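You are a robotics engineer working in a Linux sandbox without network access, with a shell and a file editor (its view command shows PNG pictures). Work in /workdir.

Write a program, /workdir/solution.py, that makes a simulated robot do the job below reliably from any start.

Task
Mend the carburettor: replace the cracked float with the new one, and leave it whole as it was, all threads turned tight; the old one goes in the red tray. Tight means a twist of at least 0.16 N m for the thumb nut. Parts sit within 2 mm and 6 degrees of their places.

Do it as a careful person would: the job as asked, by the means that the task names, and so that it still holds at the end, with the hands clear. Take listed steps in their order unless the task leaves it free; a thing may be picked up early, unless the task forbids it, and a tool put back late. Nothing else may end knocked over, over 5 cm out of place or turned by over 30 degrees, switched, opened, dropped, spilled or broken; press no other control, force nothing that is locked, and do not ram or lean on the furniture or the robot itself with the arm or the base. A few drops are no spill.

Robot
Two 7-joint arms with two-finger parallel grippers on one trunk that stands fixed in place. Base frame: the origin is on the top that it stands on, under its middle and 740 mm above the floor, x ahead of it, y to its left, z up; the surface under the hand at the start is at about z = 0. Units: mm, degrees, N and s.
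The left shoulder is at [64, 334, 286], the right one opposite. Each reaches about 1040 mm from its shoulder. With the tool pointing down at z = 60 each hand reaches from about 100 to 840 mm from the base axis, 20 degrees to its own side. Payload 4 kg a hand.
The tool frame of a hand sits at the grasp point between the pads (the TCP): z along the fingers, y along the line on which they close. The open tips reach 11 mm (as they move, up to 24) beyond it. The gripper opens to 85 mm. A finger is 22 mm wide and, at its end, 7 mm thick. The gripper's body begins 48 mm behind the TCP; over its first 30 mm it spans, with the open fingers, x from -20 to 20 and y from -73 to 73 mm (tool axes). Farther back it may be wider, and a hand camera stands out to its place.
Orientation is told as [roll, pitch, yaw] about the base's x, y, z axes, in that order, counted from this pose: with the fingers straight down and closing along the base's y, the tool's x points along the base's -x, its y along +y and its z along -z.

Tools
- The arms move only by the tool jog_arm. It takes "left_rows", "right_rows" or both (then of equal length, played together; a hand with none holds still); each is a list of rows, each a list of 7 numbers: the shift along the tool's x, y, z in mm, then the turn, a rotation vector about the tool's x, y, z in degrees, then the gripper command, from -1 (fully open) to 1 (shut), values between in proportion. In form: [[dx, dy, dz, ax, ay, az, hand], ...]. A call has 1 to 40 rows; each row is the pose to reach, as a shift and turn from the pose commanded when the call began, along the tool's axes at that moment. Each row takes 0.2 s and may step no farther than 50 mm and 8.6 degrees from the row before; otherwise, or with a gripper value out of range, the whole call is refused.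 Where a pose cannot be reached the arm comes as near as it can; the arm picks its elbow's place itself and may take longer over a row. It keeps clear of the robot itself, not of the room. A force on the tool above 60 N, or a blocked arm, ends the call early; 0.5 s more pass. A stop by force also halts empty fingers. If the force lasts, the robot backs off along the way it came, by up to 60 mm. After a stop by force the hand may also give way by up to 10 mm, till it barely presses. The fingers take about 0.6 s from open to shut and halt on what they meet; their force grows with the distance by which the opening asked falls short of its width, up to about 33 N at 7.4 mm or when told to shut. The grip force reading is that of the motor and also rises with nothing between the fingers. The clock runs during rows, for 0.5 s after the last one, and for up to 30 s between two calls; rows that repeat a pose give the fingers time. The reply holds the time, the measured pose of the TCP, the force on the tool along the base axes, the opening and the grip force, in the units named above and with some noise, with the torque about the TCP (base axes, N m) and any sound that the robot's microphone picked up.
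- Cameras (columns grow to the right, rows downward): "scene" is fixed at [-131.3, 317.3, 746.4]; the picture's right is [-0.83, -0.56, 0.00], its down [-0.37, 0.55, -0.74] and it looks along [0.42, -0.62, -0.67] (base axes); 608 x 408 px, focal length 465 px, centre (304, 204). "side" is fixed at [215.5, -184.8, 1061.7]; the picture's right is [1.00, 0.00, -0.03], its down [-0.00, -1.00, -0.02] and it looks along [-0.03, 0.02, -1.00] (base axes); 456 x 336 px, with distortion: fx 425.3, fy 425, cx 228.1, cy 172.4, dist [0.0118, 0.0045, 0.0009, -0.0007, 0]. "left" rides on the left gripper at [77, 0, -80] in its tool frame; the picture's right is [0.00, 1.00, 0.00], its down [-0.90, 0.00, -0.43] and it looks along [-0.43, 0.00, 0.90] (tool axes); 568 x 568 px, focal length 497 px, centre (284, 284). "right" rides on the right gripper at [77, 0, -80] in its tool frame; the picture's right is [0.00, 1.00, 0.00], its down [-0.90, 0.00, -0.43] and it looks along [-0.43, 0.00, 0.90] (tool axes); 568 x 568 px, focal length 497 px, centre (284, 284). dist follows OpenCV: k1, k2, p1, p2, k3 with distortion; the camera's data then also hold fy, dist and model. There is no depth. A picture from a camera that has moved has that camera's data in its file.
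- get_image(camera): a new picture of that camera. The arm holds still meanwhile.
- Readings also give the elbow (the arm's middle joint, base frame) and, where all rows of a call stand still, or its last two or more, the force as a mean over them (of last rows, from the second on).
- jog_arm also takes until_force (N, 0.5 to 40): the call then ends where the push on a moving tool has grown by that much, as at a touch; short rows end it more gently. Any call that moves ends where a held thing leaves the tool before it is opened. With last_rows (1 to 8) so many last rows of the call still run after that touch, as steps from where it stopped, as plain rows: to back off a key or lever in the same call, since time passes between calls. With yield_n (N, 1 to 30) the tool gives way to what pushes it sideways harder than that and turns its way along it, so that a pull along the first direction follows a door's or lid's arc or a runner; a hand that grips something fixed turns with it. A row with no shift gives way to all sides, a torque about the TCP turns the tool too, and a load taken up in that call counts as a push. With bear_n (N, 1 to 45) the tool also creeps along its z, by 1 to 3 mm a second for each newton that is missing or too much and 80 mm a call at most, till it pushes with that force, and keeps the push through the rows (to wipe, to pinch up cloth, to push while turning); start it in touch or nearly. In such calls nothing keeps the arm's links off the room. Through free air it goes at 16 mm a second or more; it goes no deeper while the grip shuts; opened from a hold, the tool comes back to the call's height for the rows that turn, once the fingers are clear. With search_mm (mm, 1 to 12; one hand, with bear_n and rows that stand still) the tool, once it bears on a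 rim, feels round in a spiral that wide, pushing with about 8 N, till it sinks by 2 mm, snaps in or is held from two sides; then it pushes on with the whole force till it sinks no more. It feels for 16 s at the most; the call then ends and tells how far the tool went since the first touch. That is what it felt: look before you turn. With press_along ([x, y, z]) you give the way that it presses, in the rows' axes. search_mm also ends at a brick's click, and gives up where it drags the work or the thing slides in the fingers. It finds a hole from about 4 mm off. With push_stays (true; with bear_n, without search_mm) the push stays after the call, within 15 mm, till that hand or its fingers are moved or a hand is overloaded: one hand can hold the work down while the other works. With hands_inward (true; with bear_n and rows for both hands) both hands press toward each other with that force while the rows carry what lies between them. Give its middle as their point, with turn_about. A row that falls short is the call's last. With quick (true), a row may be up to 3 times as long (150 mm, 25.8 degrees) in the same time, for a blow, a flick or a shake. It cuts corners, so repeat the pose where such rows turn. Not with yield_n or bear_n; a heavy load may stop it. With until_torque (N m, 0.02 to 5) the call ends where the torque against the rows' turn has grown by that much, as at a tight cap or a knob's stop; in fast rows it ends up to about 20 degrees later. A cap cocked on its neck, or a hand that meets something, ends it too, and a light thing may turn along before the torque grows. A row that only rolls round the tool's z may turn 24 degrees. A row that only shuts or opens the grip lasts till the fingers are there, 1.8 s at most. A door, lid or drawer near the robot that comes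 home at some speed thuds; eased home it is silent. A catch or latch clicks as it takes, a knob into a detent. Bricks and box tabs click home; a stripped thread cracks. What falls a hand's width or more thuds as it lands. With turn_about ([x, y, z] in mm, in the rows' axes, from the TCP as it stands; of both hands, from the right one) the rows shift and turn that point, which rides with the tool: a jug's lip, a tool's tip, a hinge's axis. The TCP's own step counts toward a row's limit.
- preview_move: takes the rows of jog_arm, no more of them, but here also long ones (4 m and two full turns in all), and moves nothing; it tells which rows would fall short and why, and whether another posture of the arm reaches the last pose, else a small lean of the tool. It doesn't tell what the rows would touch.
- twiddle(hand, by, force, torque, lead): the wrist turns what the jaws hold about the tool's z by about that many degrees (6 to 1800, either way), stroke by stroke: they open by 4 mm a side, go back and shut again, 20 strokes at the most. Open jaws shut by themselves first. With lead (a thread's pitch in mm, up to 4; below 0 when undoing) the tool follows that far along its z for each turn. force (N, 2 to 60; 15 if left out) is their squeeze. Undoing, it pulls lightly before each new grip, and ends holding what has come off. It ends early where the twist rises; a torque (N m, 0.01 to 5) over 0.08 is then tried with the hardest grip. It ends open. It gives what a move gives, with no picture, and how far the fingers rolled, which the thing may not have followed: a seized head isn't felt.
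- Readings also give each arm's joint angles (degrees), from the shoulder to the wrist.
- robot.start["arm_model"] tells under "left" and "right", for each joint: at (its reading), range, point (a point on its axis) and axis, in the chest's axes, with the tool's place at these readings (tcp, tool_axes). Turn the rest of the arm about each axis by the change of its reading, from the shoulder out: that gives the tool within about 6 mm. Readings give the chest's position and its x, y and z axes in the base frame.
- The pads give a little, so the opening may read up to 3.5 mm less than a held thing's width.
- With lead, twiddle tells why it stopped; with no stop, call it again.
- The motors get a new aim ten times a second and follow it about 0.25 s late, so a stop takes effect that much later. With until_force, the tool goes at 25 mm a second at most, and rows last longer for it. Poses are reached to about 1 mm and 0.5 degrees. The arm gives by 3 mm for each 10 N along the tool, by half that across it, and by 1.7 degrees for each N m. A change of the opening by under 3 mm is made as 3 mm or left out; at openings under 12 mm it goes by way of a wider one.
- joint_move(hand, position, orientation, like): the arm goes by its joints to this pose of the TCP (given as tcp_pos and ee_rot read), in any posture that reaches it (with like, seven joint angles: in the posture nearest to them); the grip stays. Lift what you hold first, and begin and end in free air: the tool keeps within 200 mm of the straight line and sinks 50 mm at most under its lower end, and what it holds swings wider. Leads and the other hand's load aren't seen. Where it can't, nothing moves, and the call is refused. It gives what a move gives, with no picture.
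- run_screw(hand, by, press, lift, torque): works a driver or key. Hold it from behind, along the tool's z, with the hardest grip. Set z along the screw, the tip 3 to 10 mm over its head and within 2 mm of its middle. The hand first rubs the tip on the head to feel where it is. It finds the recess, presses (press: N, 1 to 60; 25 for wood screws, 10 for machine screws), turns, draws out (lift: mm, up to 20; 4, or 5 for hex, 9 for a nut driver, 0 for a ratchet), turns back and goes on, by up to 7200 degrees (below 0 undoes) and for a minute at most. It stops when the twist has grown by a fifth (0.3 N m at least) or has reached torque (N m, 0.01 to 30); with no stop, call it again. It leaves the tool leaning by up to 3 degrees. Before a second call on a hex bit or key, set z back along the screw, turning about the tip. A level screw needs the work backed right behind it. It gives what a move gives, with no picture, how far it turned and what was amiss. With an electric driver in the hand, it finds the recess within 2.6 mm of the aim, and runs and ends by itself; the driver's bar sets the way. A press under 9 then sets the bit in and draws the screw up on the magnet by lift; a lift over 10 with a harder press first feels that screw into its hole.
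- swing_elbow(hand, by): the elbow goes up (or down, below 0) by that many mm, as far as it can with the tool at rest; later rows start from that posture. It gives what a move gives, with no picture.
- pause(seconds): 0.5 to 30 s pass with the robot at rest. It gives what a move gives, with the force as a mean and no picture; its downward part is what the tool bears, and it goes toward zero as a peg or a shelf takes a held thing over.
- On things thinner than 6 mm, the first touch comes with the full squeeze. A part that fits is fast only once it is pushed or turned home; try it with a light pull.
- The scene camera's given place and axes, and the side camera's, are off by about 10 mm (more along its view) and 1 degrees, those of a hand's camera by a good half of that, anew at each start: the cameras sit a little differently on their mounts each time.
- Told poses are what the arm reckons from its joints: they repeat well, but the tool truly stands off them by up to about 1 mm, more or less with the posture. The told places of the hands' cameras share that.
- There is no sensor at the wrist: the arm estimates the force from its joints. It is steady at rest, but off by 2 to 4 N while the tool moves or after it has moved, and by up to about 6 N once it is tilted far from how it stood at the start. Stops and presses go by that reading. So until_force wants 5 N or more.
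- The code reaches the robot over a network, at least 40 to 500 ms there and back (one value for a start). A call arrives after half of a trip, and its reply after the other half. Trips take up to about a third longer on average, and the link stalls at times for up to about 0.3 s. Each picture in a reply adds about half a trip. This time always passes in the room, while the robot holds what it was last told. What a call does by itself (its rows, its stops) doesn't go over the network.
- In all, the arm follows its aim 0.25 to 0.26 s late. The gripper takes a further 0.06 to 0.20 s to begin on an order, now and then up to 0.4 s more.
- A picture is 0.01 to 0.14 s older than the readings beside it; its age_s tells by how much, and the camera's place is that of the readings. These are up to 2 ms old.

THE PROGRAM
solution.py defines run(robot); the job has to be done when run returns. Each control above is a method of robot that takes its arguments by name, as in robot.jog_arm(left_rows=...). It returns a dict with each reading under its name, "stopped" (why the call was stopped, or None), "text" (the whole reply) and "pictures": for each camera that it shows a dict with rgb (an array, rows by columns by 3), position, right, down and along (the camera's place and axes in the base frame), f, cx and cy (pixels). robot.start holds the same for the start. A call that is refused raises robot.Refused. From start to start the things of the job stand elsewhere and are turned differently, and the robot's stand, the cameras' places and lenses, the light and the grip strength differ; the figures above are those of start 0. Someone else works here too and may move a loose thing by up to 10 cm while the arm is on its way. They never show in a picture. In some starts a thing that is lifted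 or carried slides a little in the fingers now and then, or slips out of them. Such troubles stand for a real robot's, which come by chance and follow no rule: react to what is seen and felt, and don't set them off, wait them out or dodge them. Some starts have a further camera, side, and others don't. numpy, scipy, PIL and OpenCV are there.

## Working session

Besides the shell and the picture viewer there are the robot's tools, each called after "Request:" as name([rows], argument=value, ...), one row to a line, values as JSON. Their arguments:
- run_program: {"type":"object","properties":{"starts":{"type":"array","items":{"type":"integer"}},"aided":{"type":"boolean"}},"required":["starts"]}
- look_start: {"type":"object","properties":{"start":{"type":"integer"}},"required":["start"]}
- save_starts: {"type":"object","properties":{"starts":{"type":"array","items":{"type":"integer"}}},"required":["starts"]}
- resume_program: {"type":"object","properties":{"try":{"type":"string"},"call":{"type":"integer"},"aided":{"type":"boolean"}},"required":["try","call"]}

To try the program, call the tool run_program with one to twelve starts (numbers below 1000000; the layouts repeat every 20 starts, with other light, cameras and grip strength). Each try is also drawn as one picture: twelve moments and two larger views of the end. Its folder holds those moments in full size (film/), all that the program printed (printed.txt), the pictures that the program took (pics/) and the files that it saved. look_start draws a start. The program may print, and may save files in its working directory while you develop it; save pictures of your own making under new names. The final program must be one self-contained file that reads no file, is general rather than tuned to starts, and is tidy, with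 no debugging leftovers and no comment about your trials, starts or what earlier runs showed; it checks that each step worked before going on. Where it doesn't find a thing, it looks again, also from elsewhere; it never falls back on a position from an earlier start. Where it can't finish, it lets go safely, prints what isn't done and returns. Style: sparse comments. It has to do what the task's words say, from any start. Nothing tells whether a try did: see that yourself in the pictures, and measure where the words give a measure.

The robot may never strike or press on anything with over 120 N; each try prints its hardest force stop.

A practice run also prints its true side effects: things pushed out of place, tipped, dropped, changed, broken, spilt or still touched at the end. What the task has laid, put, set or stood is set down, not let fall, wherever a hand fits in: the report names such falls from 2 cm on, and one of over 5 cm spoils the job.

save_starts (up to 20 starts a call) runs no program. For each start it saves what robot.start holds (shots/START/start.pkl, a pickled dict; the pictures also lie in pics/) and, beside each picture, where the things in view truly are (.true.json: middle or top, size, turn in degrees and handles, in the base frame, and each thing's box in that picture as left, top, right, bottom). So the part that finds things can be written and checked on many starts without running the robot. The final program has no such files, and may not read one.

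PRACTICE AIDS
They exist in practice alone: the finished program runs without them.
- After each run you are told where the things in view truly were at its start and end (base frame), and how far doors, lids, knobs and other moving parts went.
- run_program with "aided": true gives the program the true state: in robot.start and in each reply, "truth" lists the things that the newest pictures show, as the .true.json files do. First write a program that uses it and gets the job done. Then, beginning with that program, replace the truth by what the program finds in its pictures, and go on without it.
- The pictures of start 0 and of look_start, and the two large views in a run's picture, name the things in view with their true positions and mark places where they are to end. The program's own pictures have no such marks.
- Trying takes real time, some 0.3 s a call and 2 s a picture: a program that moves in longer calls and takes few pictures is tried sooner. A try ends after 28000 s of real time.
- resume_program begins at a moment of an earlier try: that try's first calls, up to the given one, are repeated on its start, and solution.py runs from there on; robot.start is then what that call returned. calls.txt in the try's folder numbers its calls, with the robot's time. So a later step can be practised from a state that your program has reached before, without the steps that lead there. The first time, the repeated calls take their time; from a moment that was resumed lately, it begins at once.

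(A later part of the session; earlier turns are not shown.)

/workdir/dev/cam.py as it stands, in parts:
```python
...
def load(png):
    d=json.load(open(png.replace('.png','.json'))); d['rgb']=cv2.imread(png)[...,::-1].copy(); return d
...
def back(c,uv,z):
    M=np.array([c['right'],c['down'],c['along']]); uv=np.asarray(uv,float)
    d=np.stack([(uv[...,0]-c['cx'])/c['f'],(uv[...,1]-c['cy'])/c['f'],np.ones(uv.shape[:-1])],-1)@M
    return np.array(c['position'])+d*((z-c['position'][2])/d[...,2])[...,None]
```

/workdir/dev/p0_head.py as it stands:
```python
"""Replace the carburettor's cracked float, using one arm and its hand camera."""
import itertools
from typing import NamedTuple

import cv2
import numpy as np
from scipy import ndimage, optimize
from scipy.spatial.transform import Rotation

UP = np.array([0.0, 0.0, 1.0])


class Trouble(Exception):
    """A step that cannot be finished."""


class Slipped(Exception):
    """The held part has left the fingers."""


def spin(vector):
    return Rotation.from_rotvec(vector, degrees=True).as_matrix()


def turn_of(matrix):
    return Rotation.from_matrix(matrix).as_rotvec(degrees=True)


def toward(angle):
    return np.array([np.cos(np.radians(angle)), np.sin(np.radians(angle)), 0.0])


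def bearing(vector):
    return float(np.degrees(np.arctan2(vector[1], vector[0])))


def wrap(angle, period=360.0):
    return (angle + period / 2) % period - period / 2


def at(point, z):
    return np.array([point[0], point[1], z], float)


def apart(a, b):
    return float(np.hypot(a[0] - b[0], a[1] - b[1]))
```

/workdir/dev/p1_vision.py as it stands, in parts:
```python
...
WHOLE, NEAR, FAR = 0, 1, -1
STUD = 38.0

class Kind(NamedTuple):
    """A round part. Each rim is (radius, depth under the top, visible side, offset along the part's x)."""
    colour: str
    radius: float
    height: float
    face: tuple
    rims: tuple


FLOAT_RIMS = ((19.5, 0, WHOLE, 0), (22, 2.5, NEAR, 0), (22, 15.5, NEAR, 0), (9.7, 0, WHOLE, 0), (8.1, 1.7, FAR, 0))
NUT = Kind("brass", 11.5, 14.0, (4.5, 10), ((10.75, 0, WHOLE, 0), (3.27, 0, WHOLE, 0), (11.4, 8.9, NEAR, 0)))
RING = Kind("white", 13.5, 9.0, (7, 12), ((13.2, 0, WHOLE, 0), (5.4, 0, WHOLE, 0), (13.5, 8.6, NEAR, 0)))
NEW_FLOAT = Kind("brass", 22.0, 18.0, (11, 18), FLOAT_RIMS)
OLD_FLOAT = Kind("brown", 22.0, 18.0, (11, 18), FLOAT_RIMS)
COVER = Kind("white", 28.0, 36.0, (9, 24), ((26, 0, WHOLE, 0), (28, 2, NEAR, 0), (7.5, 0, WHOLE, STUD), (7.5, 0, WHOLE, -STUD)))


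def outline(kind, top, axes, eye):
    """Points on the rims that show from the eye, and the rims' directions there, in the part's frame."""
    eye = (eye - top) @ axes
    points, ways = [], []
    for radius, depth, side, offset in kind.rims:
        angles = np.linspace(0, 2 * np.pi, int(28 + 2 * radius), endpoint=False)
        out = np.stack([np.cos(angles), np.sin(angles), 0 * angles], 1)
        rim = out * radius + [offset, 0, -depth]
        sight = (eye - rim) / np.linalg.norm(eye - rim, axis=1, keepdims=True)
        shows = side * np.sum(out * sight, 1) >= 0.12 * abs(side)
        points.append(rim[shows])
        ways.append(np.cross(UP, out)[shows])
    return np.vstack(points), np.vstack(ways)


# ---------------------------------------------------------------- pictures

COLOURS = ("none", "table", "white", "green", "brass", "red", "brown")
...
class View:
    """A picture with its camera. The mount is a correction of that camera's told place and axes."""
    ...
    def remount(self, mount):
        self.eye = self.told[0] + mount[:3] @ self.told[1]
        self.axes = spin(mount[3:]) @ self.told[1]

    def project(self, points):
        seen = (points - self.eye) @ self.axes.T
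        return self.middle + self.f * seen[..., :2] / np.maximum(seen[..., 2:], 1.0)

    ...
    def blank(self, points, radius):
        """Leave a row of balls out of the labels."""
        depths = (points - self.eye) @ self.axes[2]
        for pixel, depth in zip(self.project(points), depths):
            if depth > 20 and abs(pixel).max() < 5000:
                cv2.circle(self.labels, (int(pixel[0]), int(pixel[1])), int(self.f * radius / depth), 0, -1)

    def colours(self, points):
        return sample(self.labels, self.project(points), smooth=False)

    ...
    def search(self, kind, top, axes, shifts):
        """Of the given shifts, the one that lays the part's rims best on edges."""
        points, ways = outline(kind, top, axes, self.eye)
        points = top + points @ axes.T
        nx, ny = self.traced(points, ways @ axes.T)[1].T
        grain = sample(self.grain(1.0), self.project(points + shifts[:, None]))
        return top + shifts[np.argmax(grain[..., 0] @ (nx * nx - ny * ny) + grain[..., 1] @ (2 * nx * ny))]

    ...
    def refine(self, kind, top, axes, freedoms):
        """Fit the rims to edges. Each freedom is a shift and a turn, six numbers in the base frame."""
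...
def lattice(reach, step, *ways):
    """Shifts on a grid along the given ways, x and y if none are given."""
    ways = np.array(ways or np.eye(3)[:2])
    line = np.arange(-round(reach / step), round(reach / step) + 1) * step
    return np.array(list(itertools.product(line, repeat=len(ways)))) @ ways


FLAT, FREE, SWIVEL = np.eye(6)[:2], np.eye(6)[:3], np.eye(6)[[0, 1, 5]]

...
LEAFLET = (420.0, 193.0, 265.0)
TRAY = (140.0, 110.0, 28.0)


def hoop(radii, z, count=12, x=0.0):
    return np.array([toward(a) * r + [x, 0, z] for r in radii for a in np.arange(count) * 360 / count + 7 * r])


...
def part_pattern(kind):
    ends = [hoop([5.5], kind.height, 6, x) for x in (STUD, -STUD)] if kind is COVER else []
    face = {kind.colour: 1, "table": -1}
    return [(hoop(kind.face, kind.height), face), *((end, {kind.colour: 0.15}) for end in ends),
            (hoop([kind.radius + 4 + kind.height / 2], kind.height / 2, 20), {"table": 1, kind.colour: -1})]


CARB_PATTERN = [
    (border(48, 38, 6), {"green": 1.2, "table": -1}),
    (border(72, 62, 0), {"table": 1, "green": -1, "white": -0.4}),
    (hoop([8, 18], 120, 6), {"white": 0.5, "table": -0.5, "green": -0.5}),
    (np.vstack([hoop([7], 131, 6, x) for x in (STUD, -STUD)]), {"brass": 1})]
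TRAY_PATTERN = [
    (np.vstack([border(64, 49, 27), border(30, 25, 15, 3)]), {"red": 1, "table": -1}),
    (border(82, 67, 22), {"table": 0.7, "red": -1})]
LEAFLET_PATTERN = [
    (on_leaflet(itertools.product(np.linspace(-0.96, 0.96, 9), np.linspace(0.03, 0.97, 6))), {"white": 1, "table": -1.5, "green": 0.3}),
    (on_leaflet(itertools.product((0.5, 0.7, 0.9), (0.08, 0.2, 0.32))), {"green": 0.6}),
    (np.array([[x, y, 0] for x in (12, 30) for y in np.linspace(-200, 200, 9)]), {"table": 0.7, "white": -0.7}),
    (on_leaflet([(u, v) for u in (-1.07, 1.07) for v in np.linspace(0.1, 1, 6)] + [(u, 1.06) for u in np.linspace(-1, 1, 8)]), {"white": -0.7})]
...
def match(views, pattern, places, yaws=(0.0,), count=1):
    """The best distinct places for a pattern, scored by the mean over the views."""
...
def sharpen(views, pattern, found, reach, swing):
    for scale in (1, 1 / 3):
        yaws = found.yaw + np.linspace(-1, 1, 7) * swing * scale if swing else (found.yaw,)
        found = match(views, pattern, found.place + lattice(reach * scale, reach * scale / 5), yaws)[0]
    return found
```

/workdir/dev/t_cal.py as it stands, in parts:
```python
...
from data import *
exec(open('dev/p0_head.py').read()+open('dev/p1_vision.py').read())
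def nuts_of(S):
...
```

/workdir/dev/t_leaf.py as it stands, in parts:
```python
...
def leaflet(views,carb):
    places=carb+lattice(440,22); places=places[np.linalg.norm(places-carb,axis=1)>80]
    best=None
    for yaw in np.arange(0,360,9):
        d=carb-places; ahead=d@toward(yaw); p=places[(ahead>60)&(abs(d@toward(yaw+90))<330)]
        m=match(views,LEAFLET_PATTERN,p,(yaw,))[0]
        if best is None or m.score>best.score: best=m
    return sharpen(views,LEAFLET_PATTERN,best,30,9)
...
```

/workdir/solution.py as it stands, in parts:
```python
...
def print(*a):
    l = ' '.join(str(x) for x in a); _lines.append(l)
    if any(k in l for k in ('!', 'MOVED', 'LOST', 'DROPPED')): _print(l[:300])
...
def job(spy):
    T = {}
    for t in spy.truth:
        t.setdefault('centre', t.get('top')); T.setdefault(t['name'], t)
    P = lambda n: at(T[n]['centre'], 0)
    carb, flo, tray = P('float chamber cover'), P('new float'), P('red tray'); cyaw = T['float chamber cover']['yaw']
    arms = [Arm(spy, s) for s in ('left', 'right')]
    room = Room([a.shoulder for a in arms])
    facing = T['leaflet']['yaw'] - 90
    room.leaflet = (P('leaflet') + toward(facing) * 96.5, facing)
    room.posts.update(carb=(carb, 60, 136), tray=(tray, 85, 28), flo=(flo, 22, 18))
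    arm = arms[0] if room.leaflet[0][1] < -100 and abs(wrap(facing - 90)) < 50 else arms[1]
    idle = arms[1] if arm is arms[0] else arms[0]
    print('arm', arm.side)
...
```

View /tmp/m1.png

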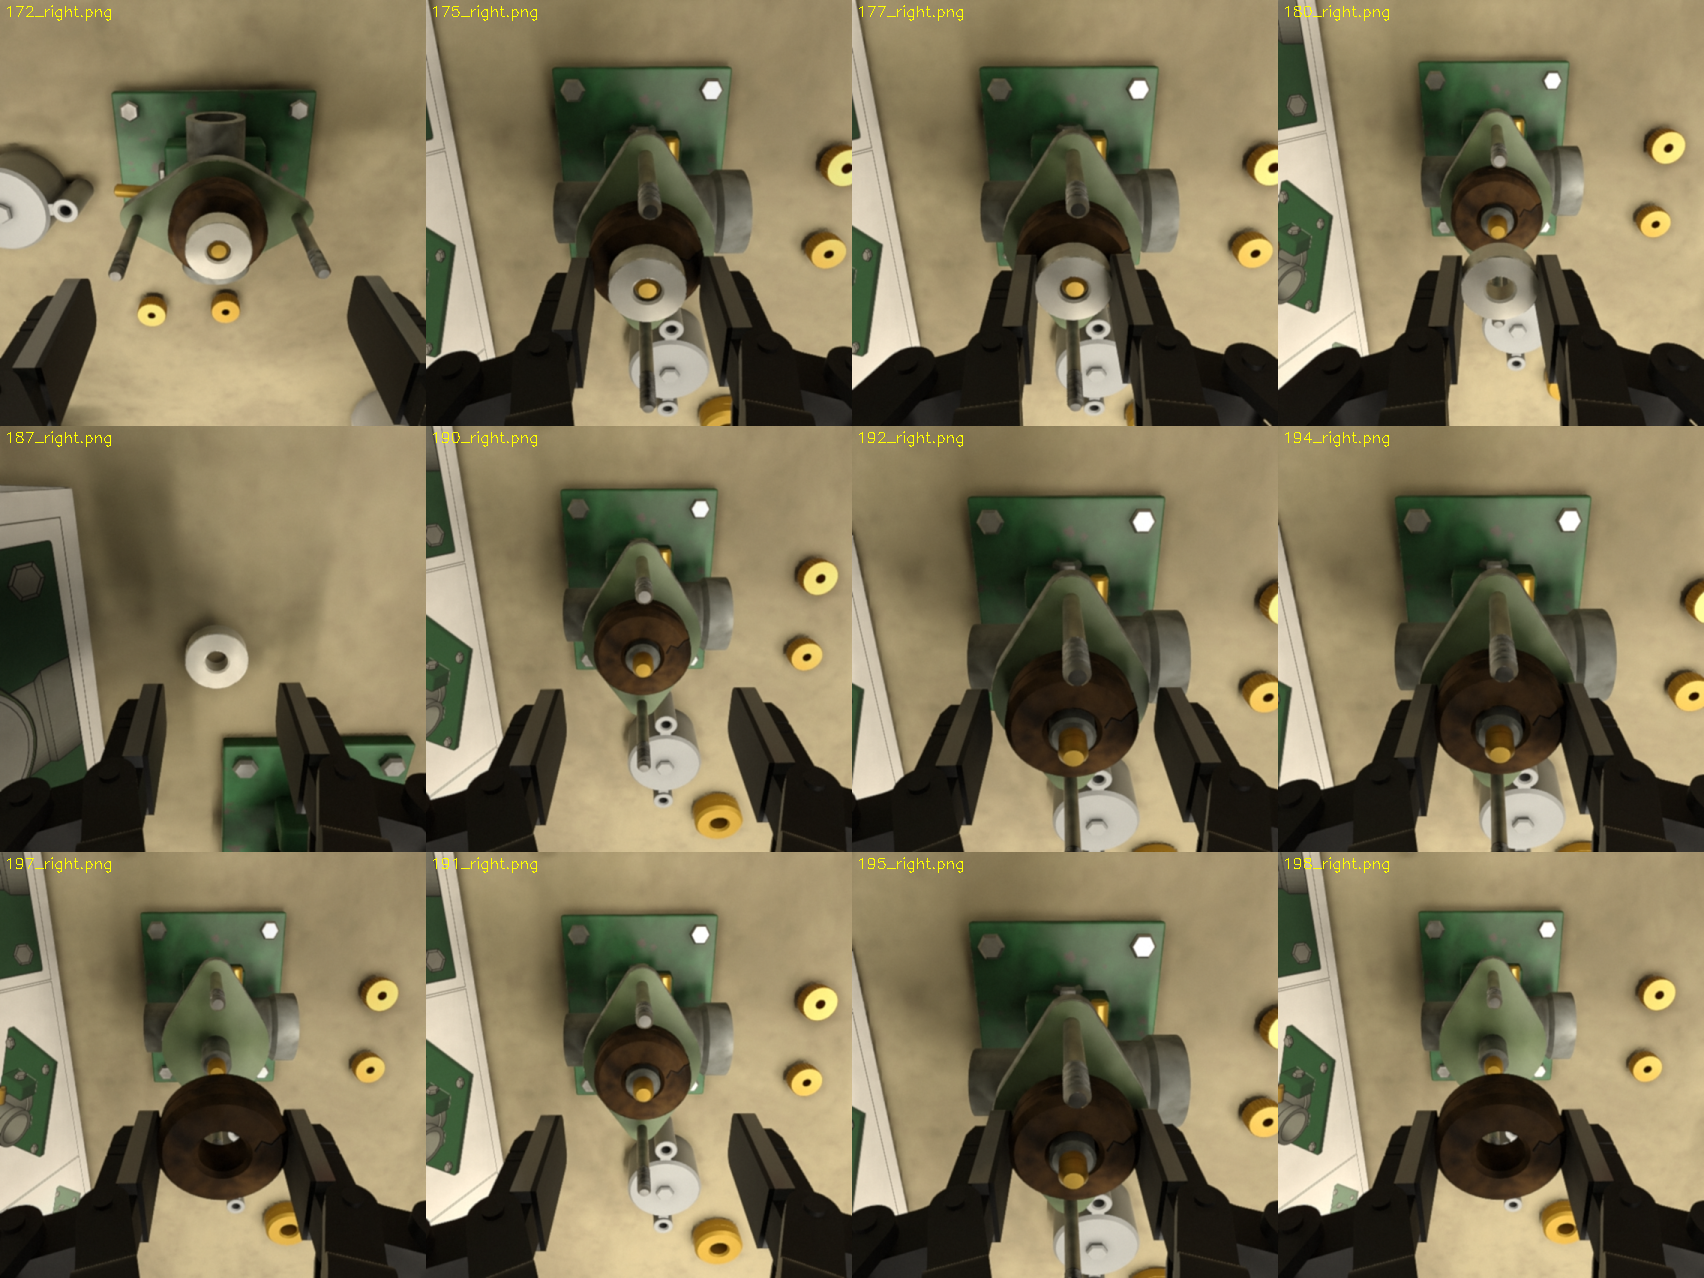

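View /tmp/m2.png

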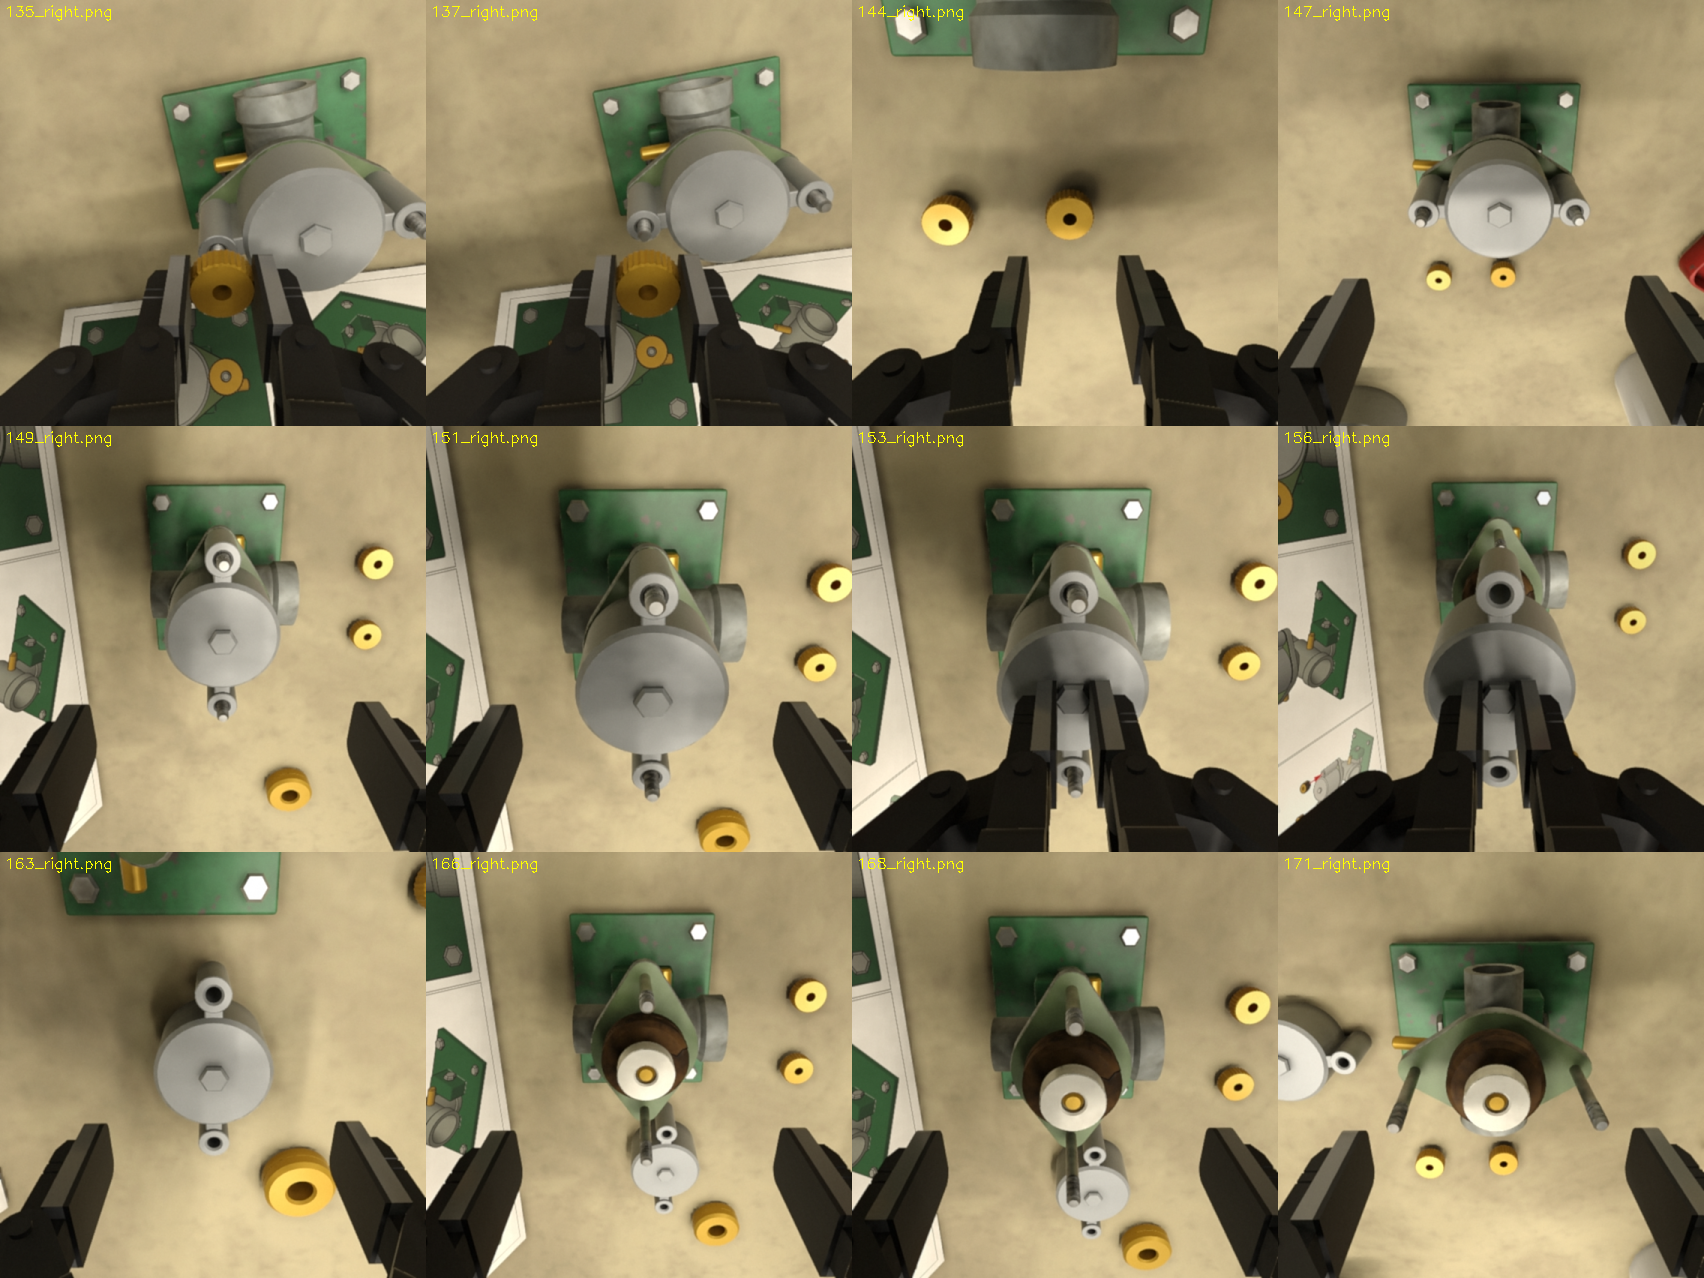

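```bash
cd /workdir && python - <<'E'
import re
s=open('dev/p1_vision.py').read()
a=s.index('class Kind(NamedTuple):'); b=s.index('def outline(')
s=s[:a]+'''class Kind(NamedTuple):
    """A round part. Each rim is (radius, depth under the top, visible side, offset along the part's x)."""
    colour: str
    radius: float
    height: float
    seat: float  # height of its top when fitted
    lead: float  # how far over its seat it meets its post or stud
    grip: float  # height of the TCP over its top
    opening: float
    face: tuple
    rims: tuple

    @property
    def extent(self):
        return max(radius + abs(offset) for radius, _, _, offset in self.rims)


NUT = Kind("brass", 11.5, 14.0, 134.0, 9.5, 12.5, 32.0, (4.5, 10),
           ((10.75, 0, WHOLE, 0), (3.27, 0, WHOLE, 0), (11.4, 8.9, NEAR, 0)))
COVER = Kind("white", 28.0, 36.0, 120.0, 45.5, 2.0, 75.0, (9, 24),
             ((26, 0, WHOLE, 0), (28, 2, NEAR, 0), (7.5, 0, WHOLE, STUD), (7.5, 0, WHOLE, -STUD)))
RING = Kind("white", 13.5, 9.0, 114.5, 8.6, 15.3, 40.0, (7, 12),
            ((13.2, 0, WHOLE, 0), (5.4, 0, WHOLE, 0), (13.5, 8.6, NEAR, 0)))
NEW_FLOAT = Kind("brass", 22.0, 18.0, 102.0, 30.0, 8.0, 58.0, (11, 18),
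                 ((19.5, 0, WHOLE, 0), (22, 2.5, NEAR, 0), (22, 15.5, NEAR, 0), (9.7, 0, WHOLE, 0), (8.1, 1.7, FAR, 0)))
OLD_FLOAT = NEW_FLOAT._replace(colour="brown")


'''+s[b:]
open('dev/p1_vision.py','w').write(s)
E
cat > dev/p2_room.py <<'E'


# ---------------------------------------------------------------- free space

def hand_balls(opening, load=None):
    """The hand, the wrist and the underside of a held part as balls in the tool frame: x, y, z, radius."""
    half = opening / 2
    balls = [(x, side * y, z, r) for side in (-1, 1) for x in (-5, 5) for y, z, r in (
        (half + 4, 16, 7), (half + 4, 2, 7), (half + 8, -14, 10), (half + 16, -34, 12), (half / 2 + 38, -62, 15))]
    balls += [(0, 0, -75, 28), (0, 0, -115, 45), (90, 0, -88, 26), (55, 0, -100, 18), (-50, 0, -108, 26), (50, 0, -155, 50)]
    balls += [(0, 0, -z, 52) for z in range(160, 341, 60)]
    if load:
        balls += [(*point, 6) for point in hoop([load.extent - 6], load.grip + load.height - 2)]
    return np.array(balls, float)


class Room:
    """What stands on the table: upright cylinders (place, radius, height) and the leaning leaflet."""

    def __init__(self, shoulders):
        self.posts = {"mast": (np.zeros(3), 65.0, 400.0)}
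        self.posts.update({f"shoulder {i}": (s, 55.0, 330.0) for i, s in enumerate(shoulders)})
        self.leaflet = None

    def gap(self, points, without=()):
        gaps = [np.maximum(np.linalg.norm(points[..., :2] - place[:2], axis=-1) - radius, points[..., 2] - height)
                for name, (place, radius, height) in self.posts.items() if name not in without]
        if self.leaflet:
            foot, facing, _ = self.leaflet
            width, depth, height = LEAFLET
            across, behind, z = (points - foot) @ toward(facing + 90), (foot - points) @ toward(facing), points[..., 2]
            face = (z * depth - behind * height) / np.hypot(depth, height)
            gaps.append(np.max([abs(across) - width / 2 - 30, -behind, behind - depth, z - height, face], axis=0))
        return np.min(gaps, axis=0)

    def clearance(self, arm, pose, balls, without=()):
        return float(np.min(self.gap(pose.p + balls[:, :3] @ arm.axes_of(pose).T, without) - balls[:, 3]))
E
cat > dev/p3_motion.py <<'E'


# ---------------------------------------------------------------- the arm

class Pose(NamedTuple):
    """TCP, the direction in which the camera stands out, and the fingers' lean away from the shoulder."""
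    p: np.ndarray
    heading: float
    lean: float = 0.0

    def level(self, z):
        return self._replace(p=at(self.p, z))

    def shifted(self, by):
        return self._replace(p=self.p + by)


class Arm:
    WRIST, NEAREST, FARTHEST = 310.0, 275.0, 716.0
    FLIP = np.diag([-1.0, 1.0, -1.0])

    def __init__(self, robot, side):
        self.robot, self.side, self.state = robot, side, robot.start
        joints = robot.start["arm_model"][side]["point"]
        self.shoulder = at(joints[0], joints[1][2]) + robot.start["chest position"]
        self.opening, self.load = 85.0, None
        self.sync()

    def read(self, name):
        return np.array(self.state[f"{self.side}_{name}"], float)

    @property
    def p(self):
        return self.read("tcp_pos")

    @property
    def axes(self):
        return Rotation.from_euler("xyz", self.read("ee_rot"), degrees=True).as_matrix() @ self.FLIP

    @property
    def width(self):
        return float(self.read("width"))

    def sync(self):
        """Take the measured pose for the commanded one."""
        self.aim = (self.p, self.axes)
        out = self.outward(self.p)
        lean = float(np.degrees(np.arcsin(self.axes[:, 2] @ toward(out))))
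        heading = bearing(spin(np.cross(UP, toward(out)) * lean) @ self.axes[:, 0])
        wrist = self.read("joint angles")[6] * (1 if self.side == "right" else -1)
        self.pose = Pose(self.p, out + wrist + wrap(heading - out - wrist), lean)

    def links(self):
        """Points along the arm, to leave out of a picture."""
        joints = [at(self.shoulder, 30), self.shoulder, self.read("elbow"), *(self.p - self.axes[:, 2] * d for d in (self.WRIST, 60))]
        return np.vstack([np.linspace(a, b, 14) for a, b in zip(joints, joints[1:])])

    def outward(self, p):
        return bearing(p - self.shoulder)

    def twist(self, pose):
        return pose.heading - self.outward(pose.p)

    def axes_of(self, pose):
        tilt = spin(np.cross(toward(self.outward(pose.p)), UP) * pose.lean)
        return tilt @ spin(UP * (pose.heading - 180)) @ self.FLIP

    def reaches(self, p, lean):
        """Whether the wrist is neither too near the shoulder nor too far from it."""
        out = apart(p, self.shoulder) - self.WRIST * np.sin(np.radians(lean))
        up = p[2] + self.WRIST * np.cos(np.radians(lean)) - self.shoulder[2]
        return out >= self.NEAREST - max(0.0, up - 50) / 3 and np.hypot(out, up) <= self.FARTHEST

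    def lean_for(self, *points):
        """The least lean that reaches all the points, or None."""
        return next((lean for lean in sorted(range(-45, 46), key=abs) if all(self.reaches(p, lean) for p in points)), None)

    def arc(self, a, b):
        """Poses from a to b on a curve about the shoulder, each leaning as far as it has to."""
        ends = [(apart(q.p, self.shoulder), self.outward(q.p), q.p[2], self.twist(q), q.lean) for q in (a, b)]
        count = 2 + int(max(apart(a.p, b.p) / 30, abs(b.heading - a.heading) / 13))
        poses = []
        for radius, out, z, twist, lean in np.linspace(*ends, count):
            p = at(self.shoulder + toward(out) * radius, z)
            poses.append(Pose(p, out + twist, max(lean, self.lean_for(p) or 0, key=abs)))
        return poses

    def call(self, name, **arguments):
        self.state = getattr(self.robot, name)(**arguments)
        if self.load and self.width < 2 * self.load.radius - 9:
            self.load = None
            self.sync()
            raise Slipped

    def play(self, rows, **options):
        """Run rows of shifts and turns; False if the arm was stopped or fell short."""
        rows = [[float(v) for v in (*row, 1 - self.opening / 42.5)] for row in rows]
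        self.call("jog_arm", **{self.side + "_rows": rows}, **options)
        if self.state["stopped"] or "out of reach" in self.state["text"]:
            self.sync()
            return False
        p, axes = self.aim
        self.aim = (p + axes @ rows[-1][:3], axes @ spin(rows[-1][3:6]))
        return True

    def move(self, *poses, step=35, **options):
        """Go through the poses on straight lines; False if the arm was stopped or fell short."""
        path = []
        for a, b in zip((self.pose, *poses), poses):
            turn = np.hypot(b.heading - a.heading, 1.5 * (b.lean - a.lean))
            count = int(max(1, np.ceil(np.linalg.norm(b.p - a.p) / step), np.ceil(turn / 7)))
            path += [Pose(*(u + (v - u) * k / count for u, v in zip(a, b))) for k in range(1, count + 1)]
        while path:
            p, axes = self.aim
            count = min(40, next((i for i, q in enumerate(path) if abs(q.heading - self.pose.heading) > 160), 40))
            leg, path = path[:count], path[count:]
            if not self.play([[*axes.T @ (q.p - p), *turn_of(axes.T @ self.axes_of(q))] for q in leg], **options):
                return False
            self.pose = leg[-1]
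        return True

    def feel(self, z, force):
        """Go straight up or down to z; False if a touch holds the tool back."""
        goal, (line, axes) = self.pose.level(z), self.aim
        for _ in range(5):
            before = self.p[2]
            if self.move(goal, step=4, until_force=force):
                return True
            self.aim, self.pose = (at(line, self.p[2]), axes), goal.level(self.p[2])
            if abs(self.p[2] - before) < 0.7:
                break
        return False

    def roll(self, angle, sink=0.0):
        count = int(np.ceil(abs(angle) / 23.5))
        if not self.play(np.linspace(0, [0, 0, sink, 0, 0, angle], count + 1)[1:]):
            raise Trouble("the wrist was stopped in a turn")
        self.pose = Pose(self.pose.p - UP * sink, self.pose.heading - angle)

    def rest(self):
        self.play([[0] * 6])

    def settle(self):
        """Take up the servo's standing error."""
        for _ in range(4):
            if apart(self.p, self.pose.p) <= 0.45 and abs(self.p[2] - self.pose.p[2]) <= 0.7:
                return
            self.aim = (self.p, self.aim[1])
            self.move(self.pose, self.pose)

    def open_to(self, opening):
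        self.opening, self.load = opening, None
        self.rest()

    def shut(self, kind):
        """Close on a part; False, with the fingers open again, if the width is not the part's."""
        self.open_to(0.0)
        if abs(self.width - 2 * kind.radius + 0.5) > 2.5:
            self.open_to(kind.opening)
            return False
        self.load = kind
        return True
E
cat > dev/p4_job.py <<'E'


# ---------------------------------------------------------------- the job

HOVER, STROKE, TIGHT = 45.0, 210.0, 0.19
NUDGES = [np.zeros(3)] * 2 + [toward(a) * r for r, count in ((1.1, 4), (2.2, 7)) for a in np.arange(count) * 360 / count]
HALF_TURN = np.arange(0, 180, 20.0)


def table_area(step):
    places = np.array([500.0, 0, 0]) + lattice(760, step)
    return places[abs(places[:, 0] - 500) < 490]


def find_leaflet(views, carb):
    """The leaflet stands near the carburettor and faces it."""
    places, found = carb + lattice(440, 22), []
    for yaw in np.arange(0, 360, 9):
        facing = ((carb - places) @ toward(yaw) > 70) & (abs((carb - places) @ toward(yaw + 90)) < 330)
        found += match(views, LEAFLET_PATTERN, places[facing], (yaw,))
    return sharpen(views, LEAFLET_PATTERN, max(found, key=lambda m: m.score), 30, 9)


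def adjust(sightings, mount, nuts):
    """The camera mount and the nuts' places that explain the sightings best, and how many of them fit."""
    def misfit(x):
        errors = []
        for view, k, pixel in sightings:
            view.remount(x[:6])
            nut = at(x[6 + 2 * k:], NUT.seat)
            errors.append((view.project(nut) - pixel) * np.linalg.norm(nut - view.eye) / view.f)
        return np.concatenate([np.ravel(errors) / 0.2, x[:3] / 5, x[3:6] / 0.6])

    best = optimize.least_squares(misfit, np.concatenate([mount, nuts[0][:2], nuts[1][:2]]), loss="soft_l1")
    agreeing = np.sum(np.linalg.norm(best.fun[:-6].reshape(-1, 2), axis=1) < 7)
    return best.x[:6], [at(best.x[6:], NUT.seat), at(best.x[8:], NUT.seat)], agreeing


class Part:
    def __init__(self, name, kind):
        self.name, self.kind = name, kind
        self.top, self.yaw = None, 0.0  # where it was last seen
        self.seat = None  # its top when fitted, with the hand's heading there
        self.seat_yaw = None
        self.hold = None  # its top and axes in the tool frame, and the hand's lean at the grip

    @property
    def on_seat(self):
        return self.seat is not None and apart(self.top, self.seat.p) < 4 and self.top[2] > self.kind.seat - 4


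class Job:
    def __init__(self, robot):
        self.robot = robot
        self.arms = [Arm(robot, side) for side in ("left", "right")]
        self.arm = None
        self.room = Room([arm.shoulder for arm in self.arms])
        self.mount, self.table, self.scene_shift = np.zeros(6), None, np.zeros(3)
        self.carb, self.tray, self.bare = None, None, None
        self.nuts = [Part("first nut", NUT), Part("second nut", NUT)]
        self.cover, self.ring = Part("cover", COVER), Part("baffle ring", RING)
        self.old, self.new = Part("cracked float", OLD_FLOAT), Part("new float", NEW_FLOAT)
        self.held = None

    def steps(self):
        yield "find the carburettor", self.survey
        for part in (*self.nuts, self.cover, self.ring):
            yield f"take off the {part.name}", partial(self.bring, part, self.lay_aside)
        yield "put the cracked float in the tray", partial(self.bring, self.old, self.lay_in_tray)
        for part in (self.new, self.ring, self.cover, *self.nuts):
            yield f"fit the {part.name}", partial(self.bring, part, self.fit)
        for nut in self.nuts:
            yield f"tighten the {nut.name}", partial(self.tighten, nut)

    # ------------------------------------------------------------ getting about

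    def travel(self, goal):
        """Go up, across and down, no higher than the things on the way demand."""
        arm = self.arm
        balls = hand_balls(max(arm.width, arm.opening), arm.load)
        for _ in range(2):
            for level in np.arange(max(arm.pose.p[2], goal.p[2]), 480, 10):
                across = arm.arc(arm.pose.level(level), goal.level(level))
                if all(self.room.clearance(arm, pose, balls) >= 12 for pose in across):
                    break
            else:
                raise Trouble("there is no free way")
            if arm.move(across[0], *across, across[-1], goal):
                return
            arm.call("pause", seconds=1.0)
        raise Trouble("the arm was stopped on its way")

    def roomiest(self, p, opening, without=(), twists=range(-120, 121, 15)):
        """The pose at p that leaves the hand most room, or None where it cannot go."""
        arm, balls = self.arm, hand_balls(opening)
        lean = arm.lean_for(p, p + UP * HOVER)
        if lean is None:
            return None
        poses = [Pose(p, arm.outward(p) + twist, lean) for twist in twists if not lean or abs(twist) < 1 or len(twists) < 3]
        rated = [(self.room.clearance(arm, pose, balls, without), pose) for pose in poses]
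        gap, pose = max(rated, key=lambda rate: min(rate[0], 25) - 0.02 * abs(arm.twist(rate[1])))
        return pose if gap > 0 else None

    # ------------------------------------------------------------ looking

    def look(self):
        self.arm.rest()
        return View(self.robot.get_image(camera=self.arm.side)["pictures"][self.arm.side], self.mount, self.table)

    def scene(self):
        view = View(self.robot.get_image(camera="scene")["pictures"]["scene"])
        view.eye = view.eye + self.scene_shift
        return view

    def survey(self):
        scene, *hands = (View(self.robot.start["pictures"][name]) for name in ("scene", "left", "right"))
        guesses = match([scene], CARB_PATTERN, table_area(9), HALF_TURN, 3)
        for arm in self.arms:
            scene.blank(arm.links(), 50)
        foot, facing, _ = find_leaflet([scene, *hands], guesses[0].place)
        self.arm, idle = sorted(self.arms, key=lambda a: apart(a.shoulder, guesses[0].place) - 0.3 * (a.shoulder - foot) @ toward(facing))
        rest = at(idle.shoulder + toward(np.sign(idle.shoulder[1]) * 5) * 270, 430)
        idle.move(idle.pose.level(max(idle.p[2], 350)), Pose(rest, idle.outward(rest) + np.clip(idle.twist(idle.pose), -140, 140)))
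        self.arm.move(self.arm.pose.level(max(self.arm.p[2], 330)))
        for guess in guesses:
            if self.calibrate(sharpen([scene], CARB_PATTERN, guess, 9, 15), scene):
                return
        raise Trouble("the carburettor is not to be seen")

    def view_from(self, p, twist):
        lean = self.arm.lean_for(p)
        if lean is None:
            raise Trouble("the carburettor is out of reach")
        self.travel(Pose(p, self.arm.outward(p) + twist, lean))
        return self.look()

    def calibrate(self, guess, first_scene):
        """Circle the carburettor, and work out both its place and the camera's mount from its nuts."""
        if self.arm.lean_for(at(guess.place, 310)) is None:
            return False
        views = [self.view_from(at(guess.place, 310), twist) for twist in (-100, 0, 100)]
        found = sharpen(views, CARB_PATTERN, match(views, CARB_PATTERN, guess.place + lattice(110, 7), HALF_TURN)[0], 8, 12)
        if found.score < 1.6:
            return False
        self.table = np.median([view.table for view in views], 0)
        self.scene_shift = found.place - guess.place
        first_scene.eye = first_scene.eye + self.scene_shift
        scene = self.scene()
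        for arm in self.arms:
            scene.blank(arm.links(), 50)
        wide = [*views, scene, first_scene]
        self.room.leaflet = find_leaflet(wide, found.place)
        views += [self.view_from(at(found.place, 205), twist) for twist in (100, 0, -100)]

        def studs(m):
            return [at(m.place + sign * STUD * toward(m.yaw), NUT.seat) for sign in (1, -1)]

        mount, nuts = np.zeros(6), studs(found)
        for reach in (14, 2):
            sightings = []
            for view in views:
                view.remount(mount)
                expected = nuts if reach < 10 else studs(sharpen([view], CARB_PATTERN, found, 18, 6))
                for k, nut in enumerate(expected):
                    fit = view.refine(NUT, view.search(NUT, nut, np.eye(3), lattice(reach, 0.6)), np.eye(3), FREE)
                    if fit.support > 0.5:
                        sightings.append((view, k, view.project(fit.top)))
            mount, nuts, agreeing = adjust(sightings, mount, nuts)
        if agreeing < 6 or abs(apart(*nuts) - 2 * STUD) > 1.5:
            return False
        self.mount, self.carb = mount, at(np.mean(nuts, 0), 0)
        self.chart(nuts, wide)
        return True

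    def chart(self, nuts, views):
        """Note the seats of the parts and the bare stretches of the table."""
        arm, line = self.arm, bearing(nuts[0] - nuts[1])
        heading = arm.outward(self.carb) + wrap(line - arm.outward(self.carb), 180)
        for part, top in zip(self.nuts, nuts):
            part.top, part.seat = top, Pose(top, arm.outward(top) + STROKE / 2)
        for part in (self.cover, self.ring, self.old):
            part.top, part.yaw = at(self.carb, part.kind.seat), heading
            part.seat = Pose(part.top, heading)
        self.room.posts.update(carburettor=(self.carb, 55.0, 136.0), plate=(self.carb, 75.0, 12.0))
        places = table_area(15)
        around = places[:, None] + hoop([15, 35, 55], 0)
        seen = np.any([view.colours(around) == COLOURS.index("table") for view in views], 0)
        self.bare = places[seen.mean(1) > 0.95]

    def measure(self, part, view, reach):
        """Fit an upright part near the place where it was last seen; False if it is not there."""
        kind = part.kind
        fits = []
        for yaw in part.yaw + (np.arange(-12, 13, 3) if kind is COVER else np.zeros(1)):
            top = view.search(kind, part.top, spin(UP * yaw), lattice(reach, 0.7))
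            fits.append(view.refine(kind, top, spin(UP * yaw), SWIVEL if kind is COVER else FLAT))
        fit = max(fits, key=lambda f: f.support)
        if fit.support < 0.45:
            return False
        part.top, part.yaw = fit.top, bearing(fit.axes[:, 0])
        self.room.posts[part.name] = (part.top, kind.extent, part.top[2] + 4)
        return True

    def gauge(self, part):
        """Measure the height of a part on its post or stud; False if it is not there."""
        view, axes = self.look(), spin(UP * part.yaw)
        top = view.search(part.kind, at(part.seat.p, part.top[2]), axes, lattice(4, 0.25, UP))
        fit = view.refine(part.kind, top, axes, RISE)
        if fit.support > 0.4:
            part.top = fit.top
        return fit.support > 0.4

    def hunt(self, name, pattern, yaws, near):
        """Views from above with what looks like the thing: near its last place, where the scene shows it, then all over."""
        def likely():
            if near is not None:
                yield near
            places = table_area(6)
            for found in match([self.scene()], pattern, places[self.room.gap(places, (name, "plate", "tray")) > 0], yaws, 3):
                yield found.place
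            left = self.bare
            while len(left):
                place = left[np.argmin(np.linalg.norm(left - (self.carb if near is None else at(near, 0)), axis=1))]
                left = left[np.linalg.norm(left - place, axis=1) > 170]
                yield place

        for place in likely():
            vantage = self.roomiest(at(place, 210), 85) or self.roomiest(at(place, 310), 85)
            if vantage:
                self.travel(vantage)
                view, places = self.look(), at(place, 0) + lattice(190, 3)
                for found in match([view], pattern, places[self.room.gap(places, (name, "plate", "tray")) > 0], yaws, 3):
                    yield view, found

    def find(self, part):
        kind = part.kind
        self.room.posts.pop(part.name, None)
        for view, found in self.hunt(part.name, part_pattern(kind), HALF_TURN if kind is COVER else (0.0,), part.top):
            part.top, part.yaw = at(found.place, kind.height), found.yaw
            if found.score > 0.8 and self.measure(part, view, 6):
                return
        raise Trouble(f"the {part.name} is not to be found")

    def see_tray(self, view, near, reach):
        found = sharpen([view], TRAY_PATTERN, match([view], TRAY_PATTERN, near + lattice(reach, 6), HALF_TURN)[0], 8, 14)
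        if found.score > 0.8:
            self.tray, self.room.posts["tray"] = found, (found.place, 88.0, TRAY[2])
        return found.score > 0.8

    def find_tray(self):
        for view, found in self.hunt("tray", TRAY_PATTERN, HALF_TURN, self.tray and self.tray.place):
            if self.see_tray(view, found.place, 12):
                return
        raise Trouble("the tray is not to be found")

    def in_hand(self, part):
        """The held part as the camera sees it; None if it has slid or tipped in the fingers."""
        view, arm, kind = self.look(), self.arm, part.kind
        offset, turn, _ = part.hold
        top, axes = arm.p + arm.axes @ offset, arm.axes @ turn
        start = view.search(kind, top, axes, lattice(10, 0.6, arm.axes[:, 0], arm.axes[:, 2]))
        free = view.refine(kind, start, axes, [*FREE, [0, 0, 0, *arm.axes[:, 1]]])
        flat = view.refine(kind, view.search(kind, top, axes, lattice(4, 0.5)), axes, SWIVEL if kind is COVER else FLAT)
        slid = abs(free.top[2] - top[2]) > 3 or np.linalg.norm(turn_of(free.axes @ axes.T)) > 4
        return None if flat.support < 0.4 or slid and free.support > flat.support else flat

    # ------------------------------------------------------------ taking

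    def bring(self, part, put):
        for _ in range(7):
            try:
                if self.take(part) and put(part):
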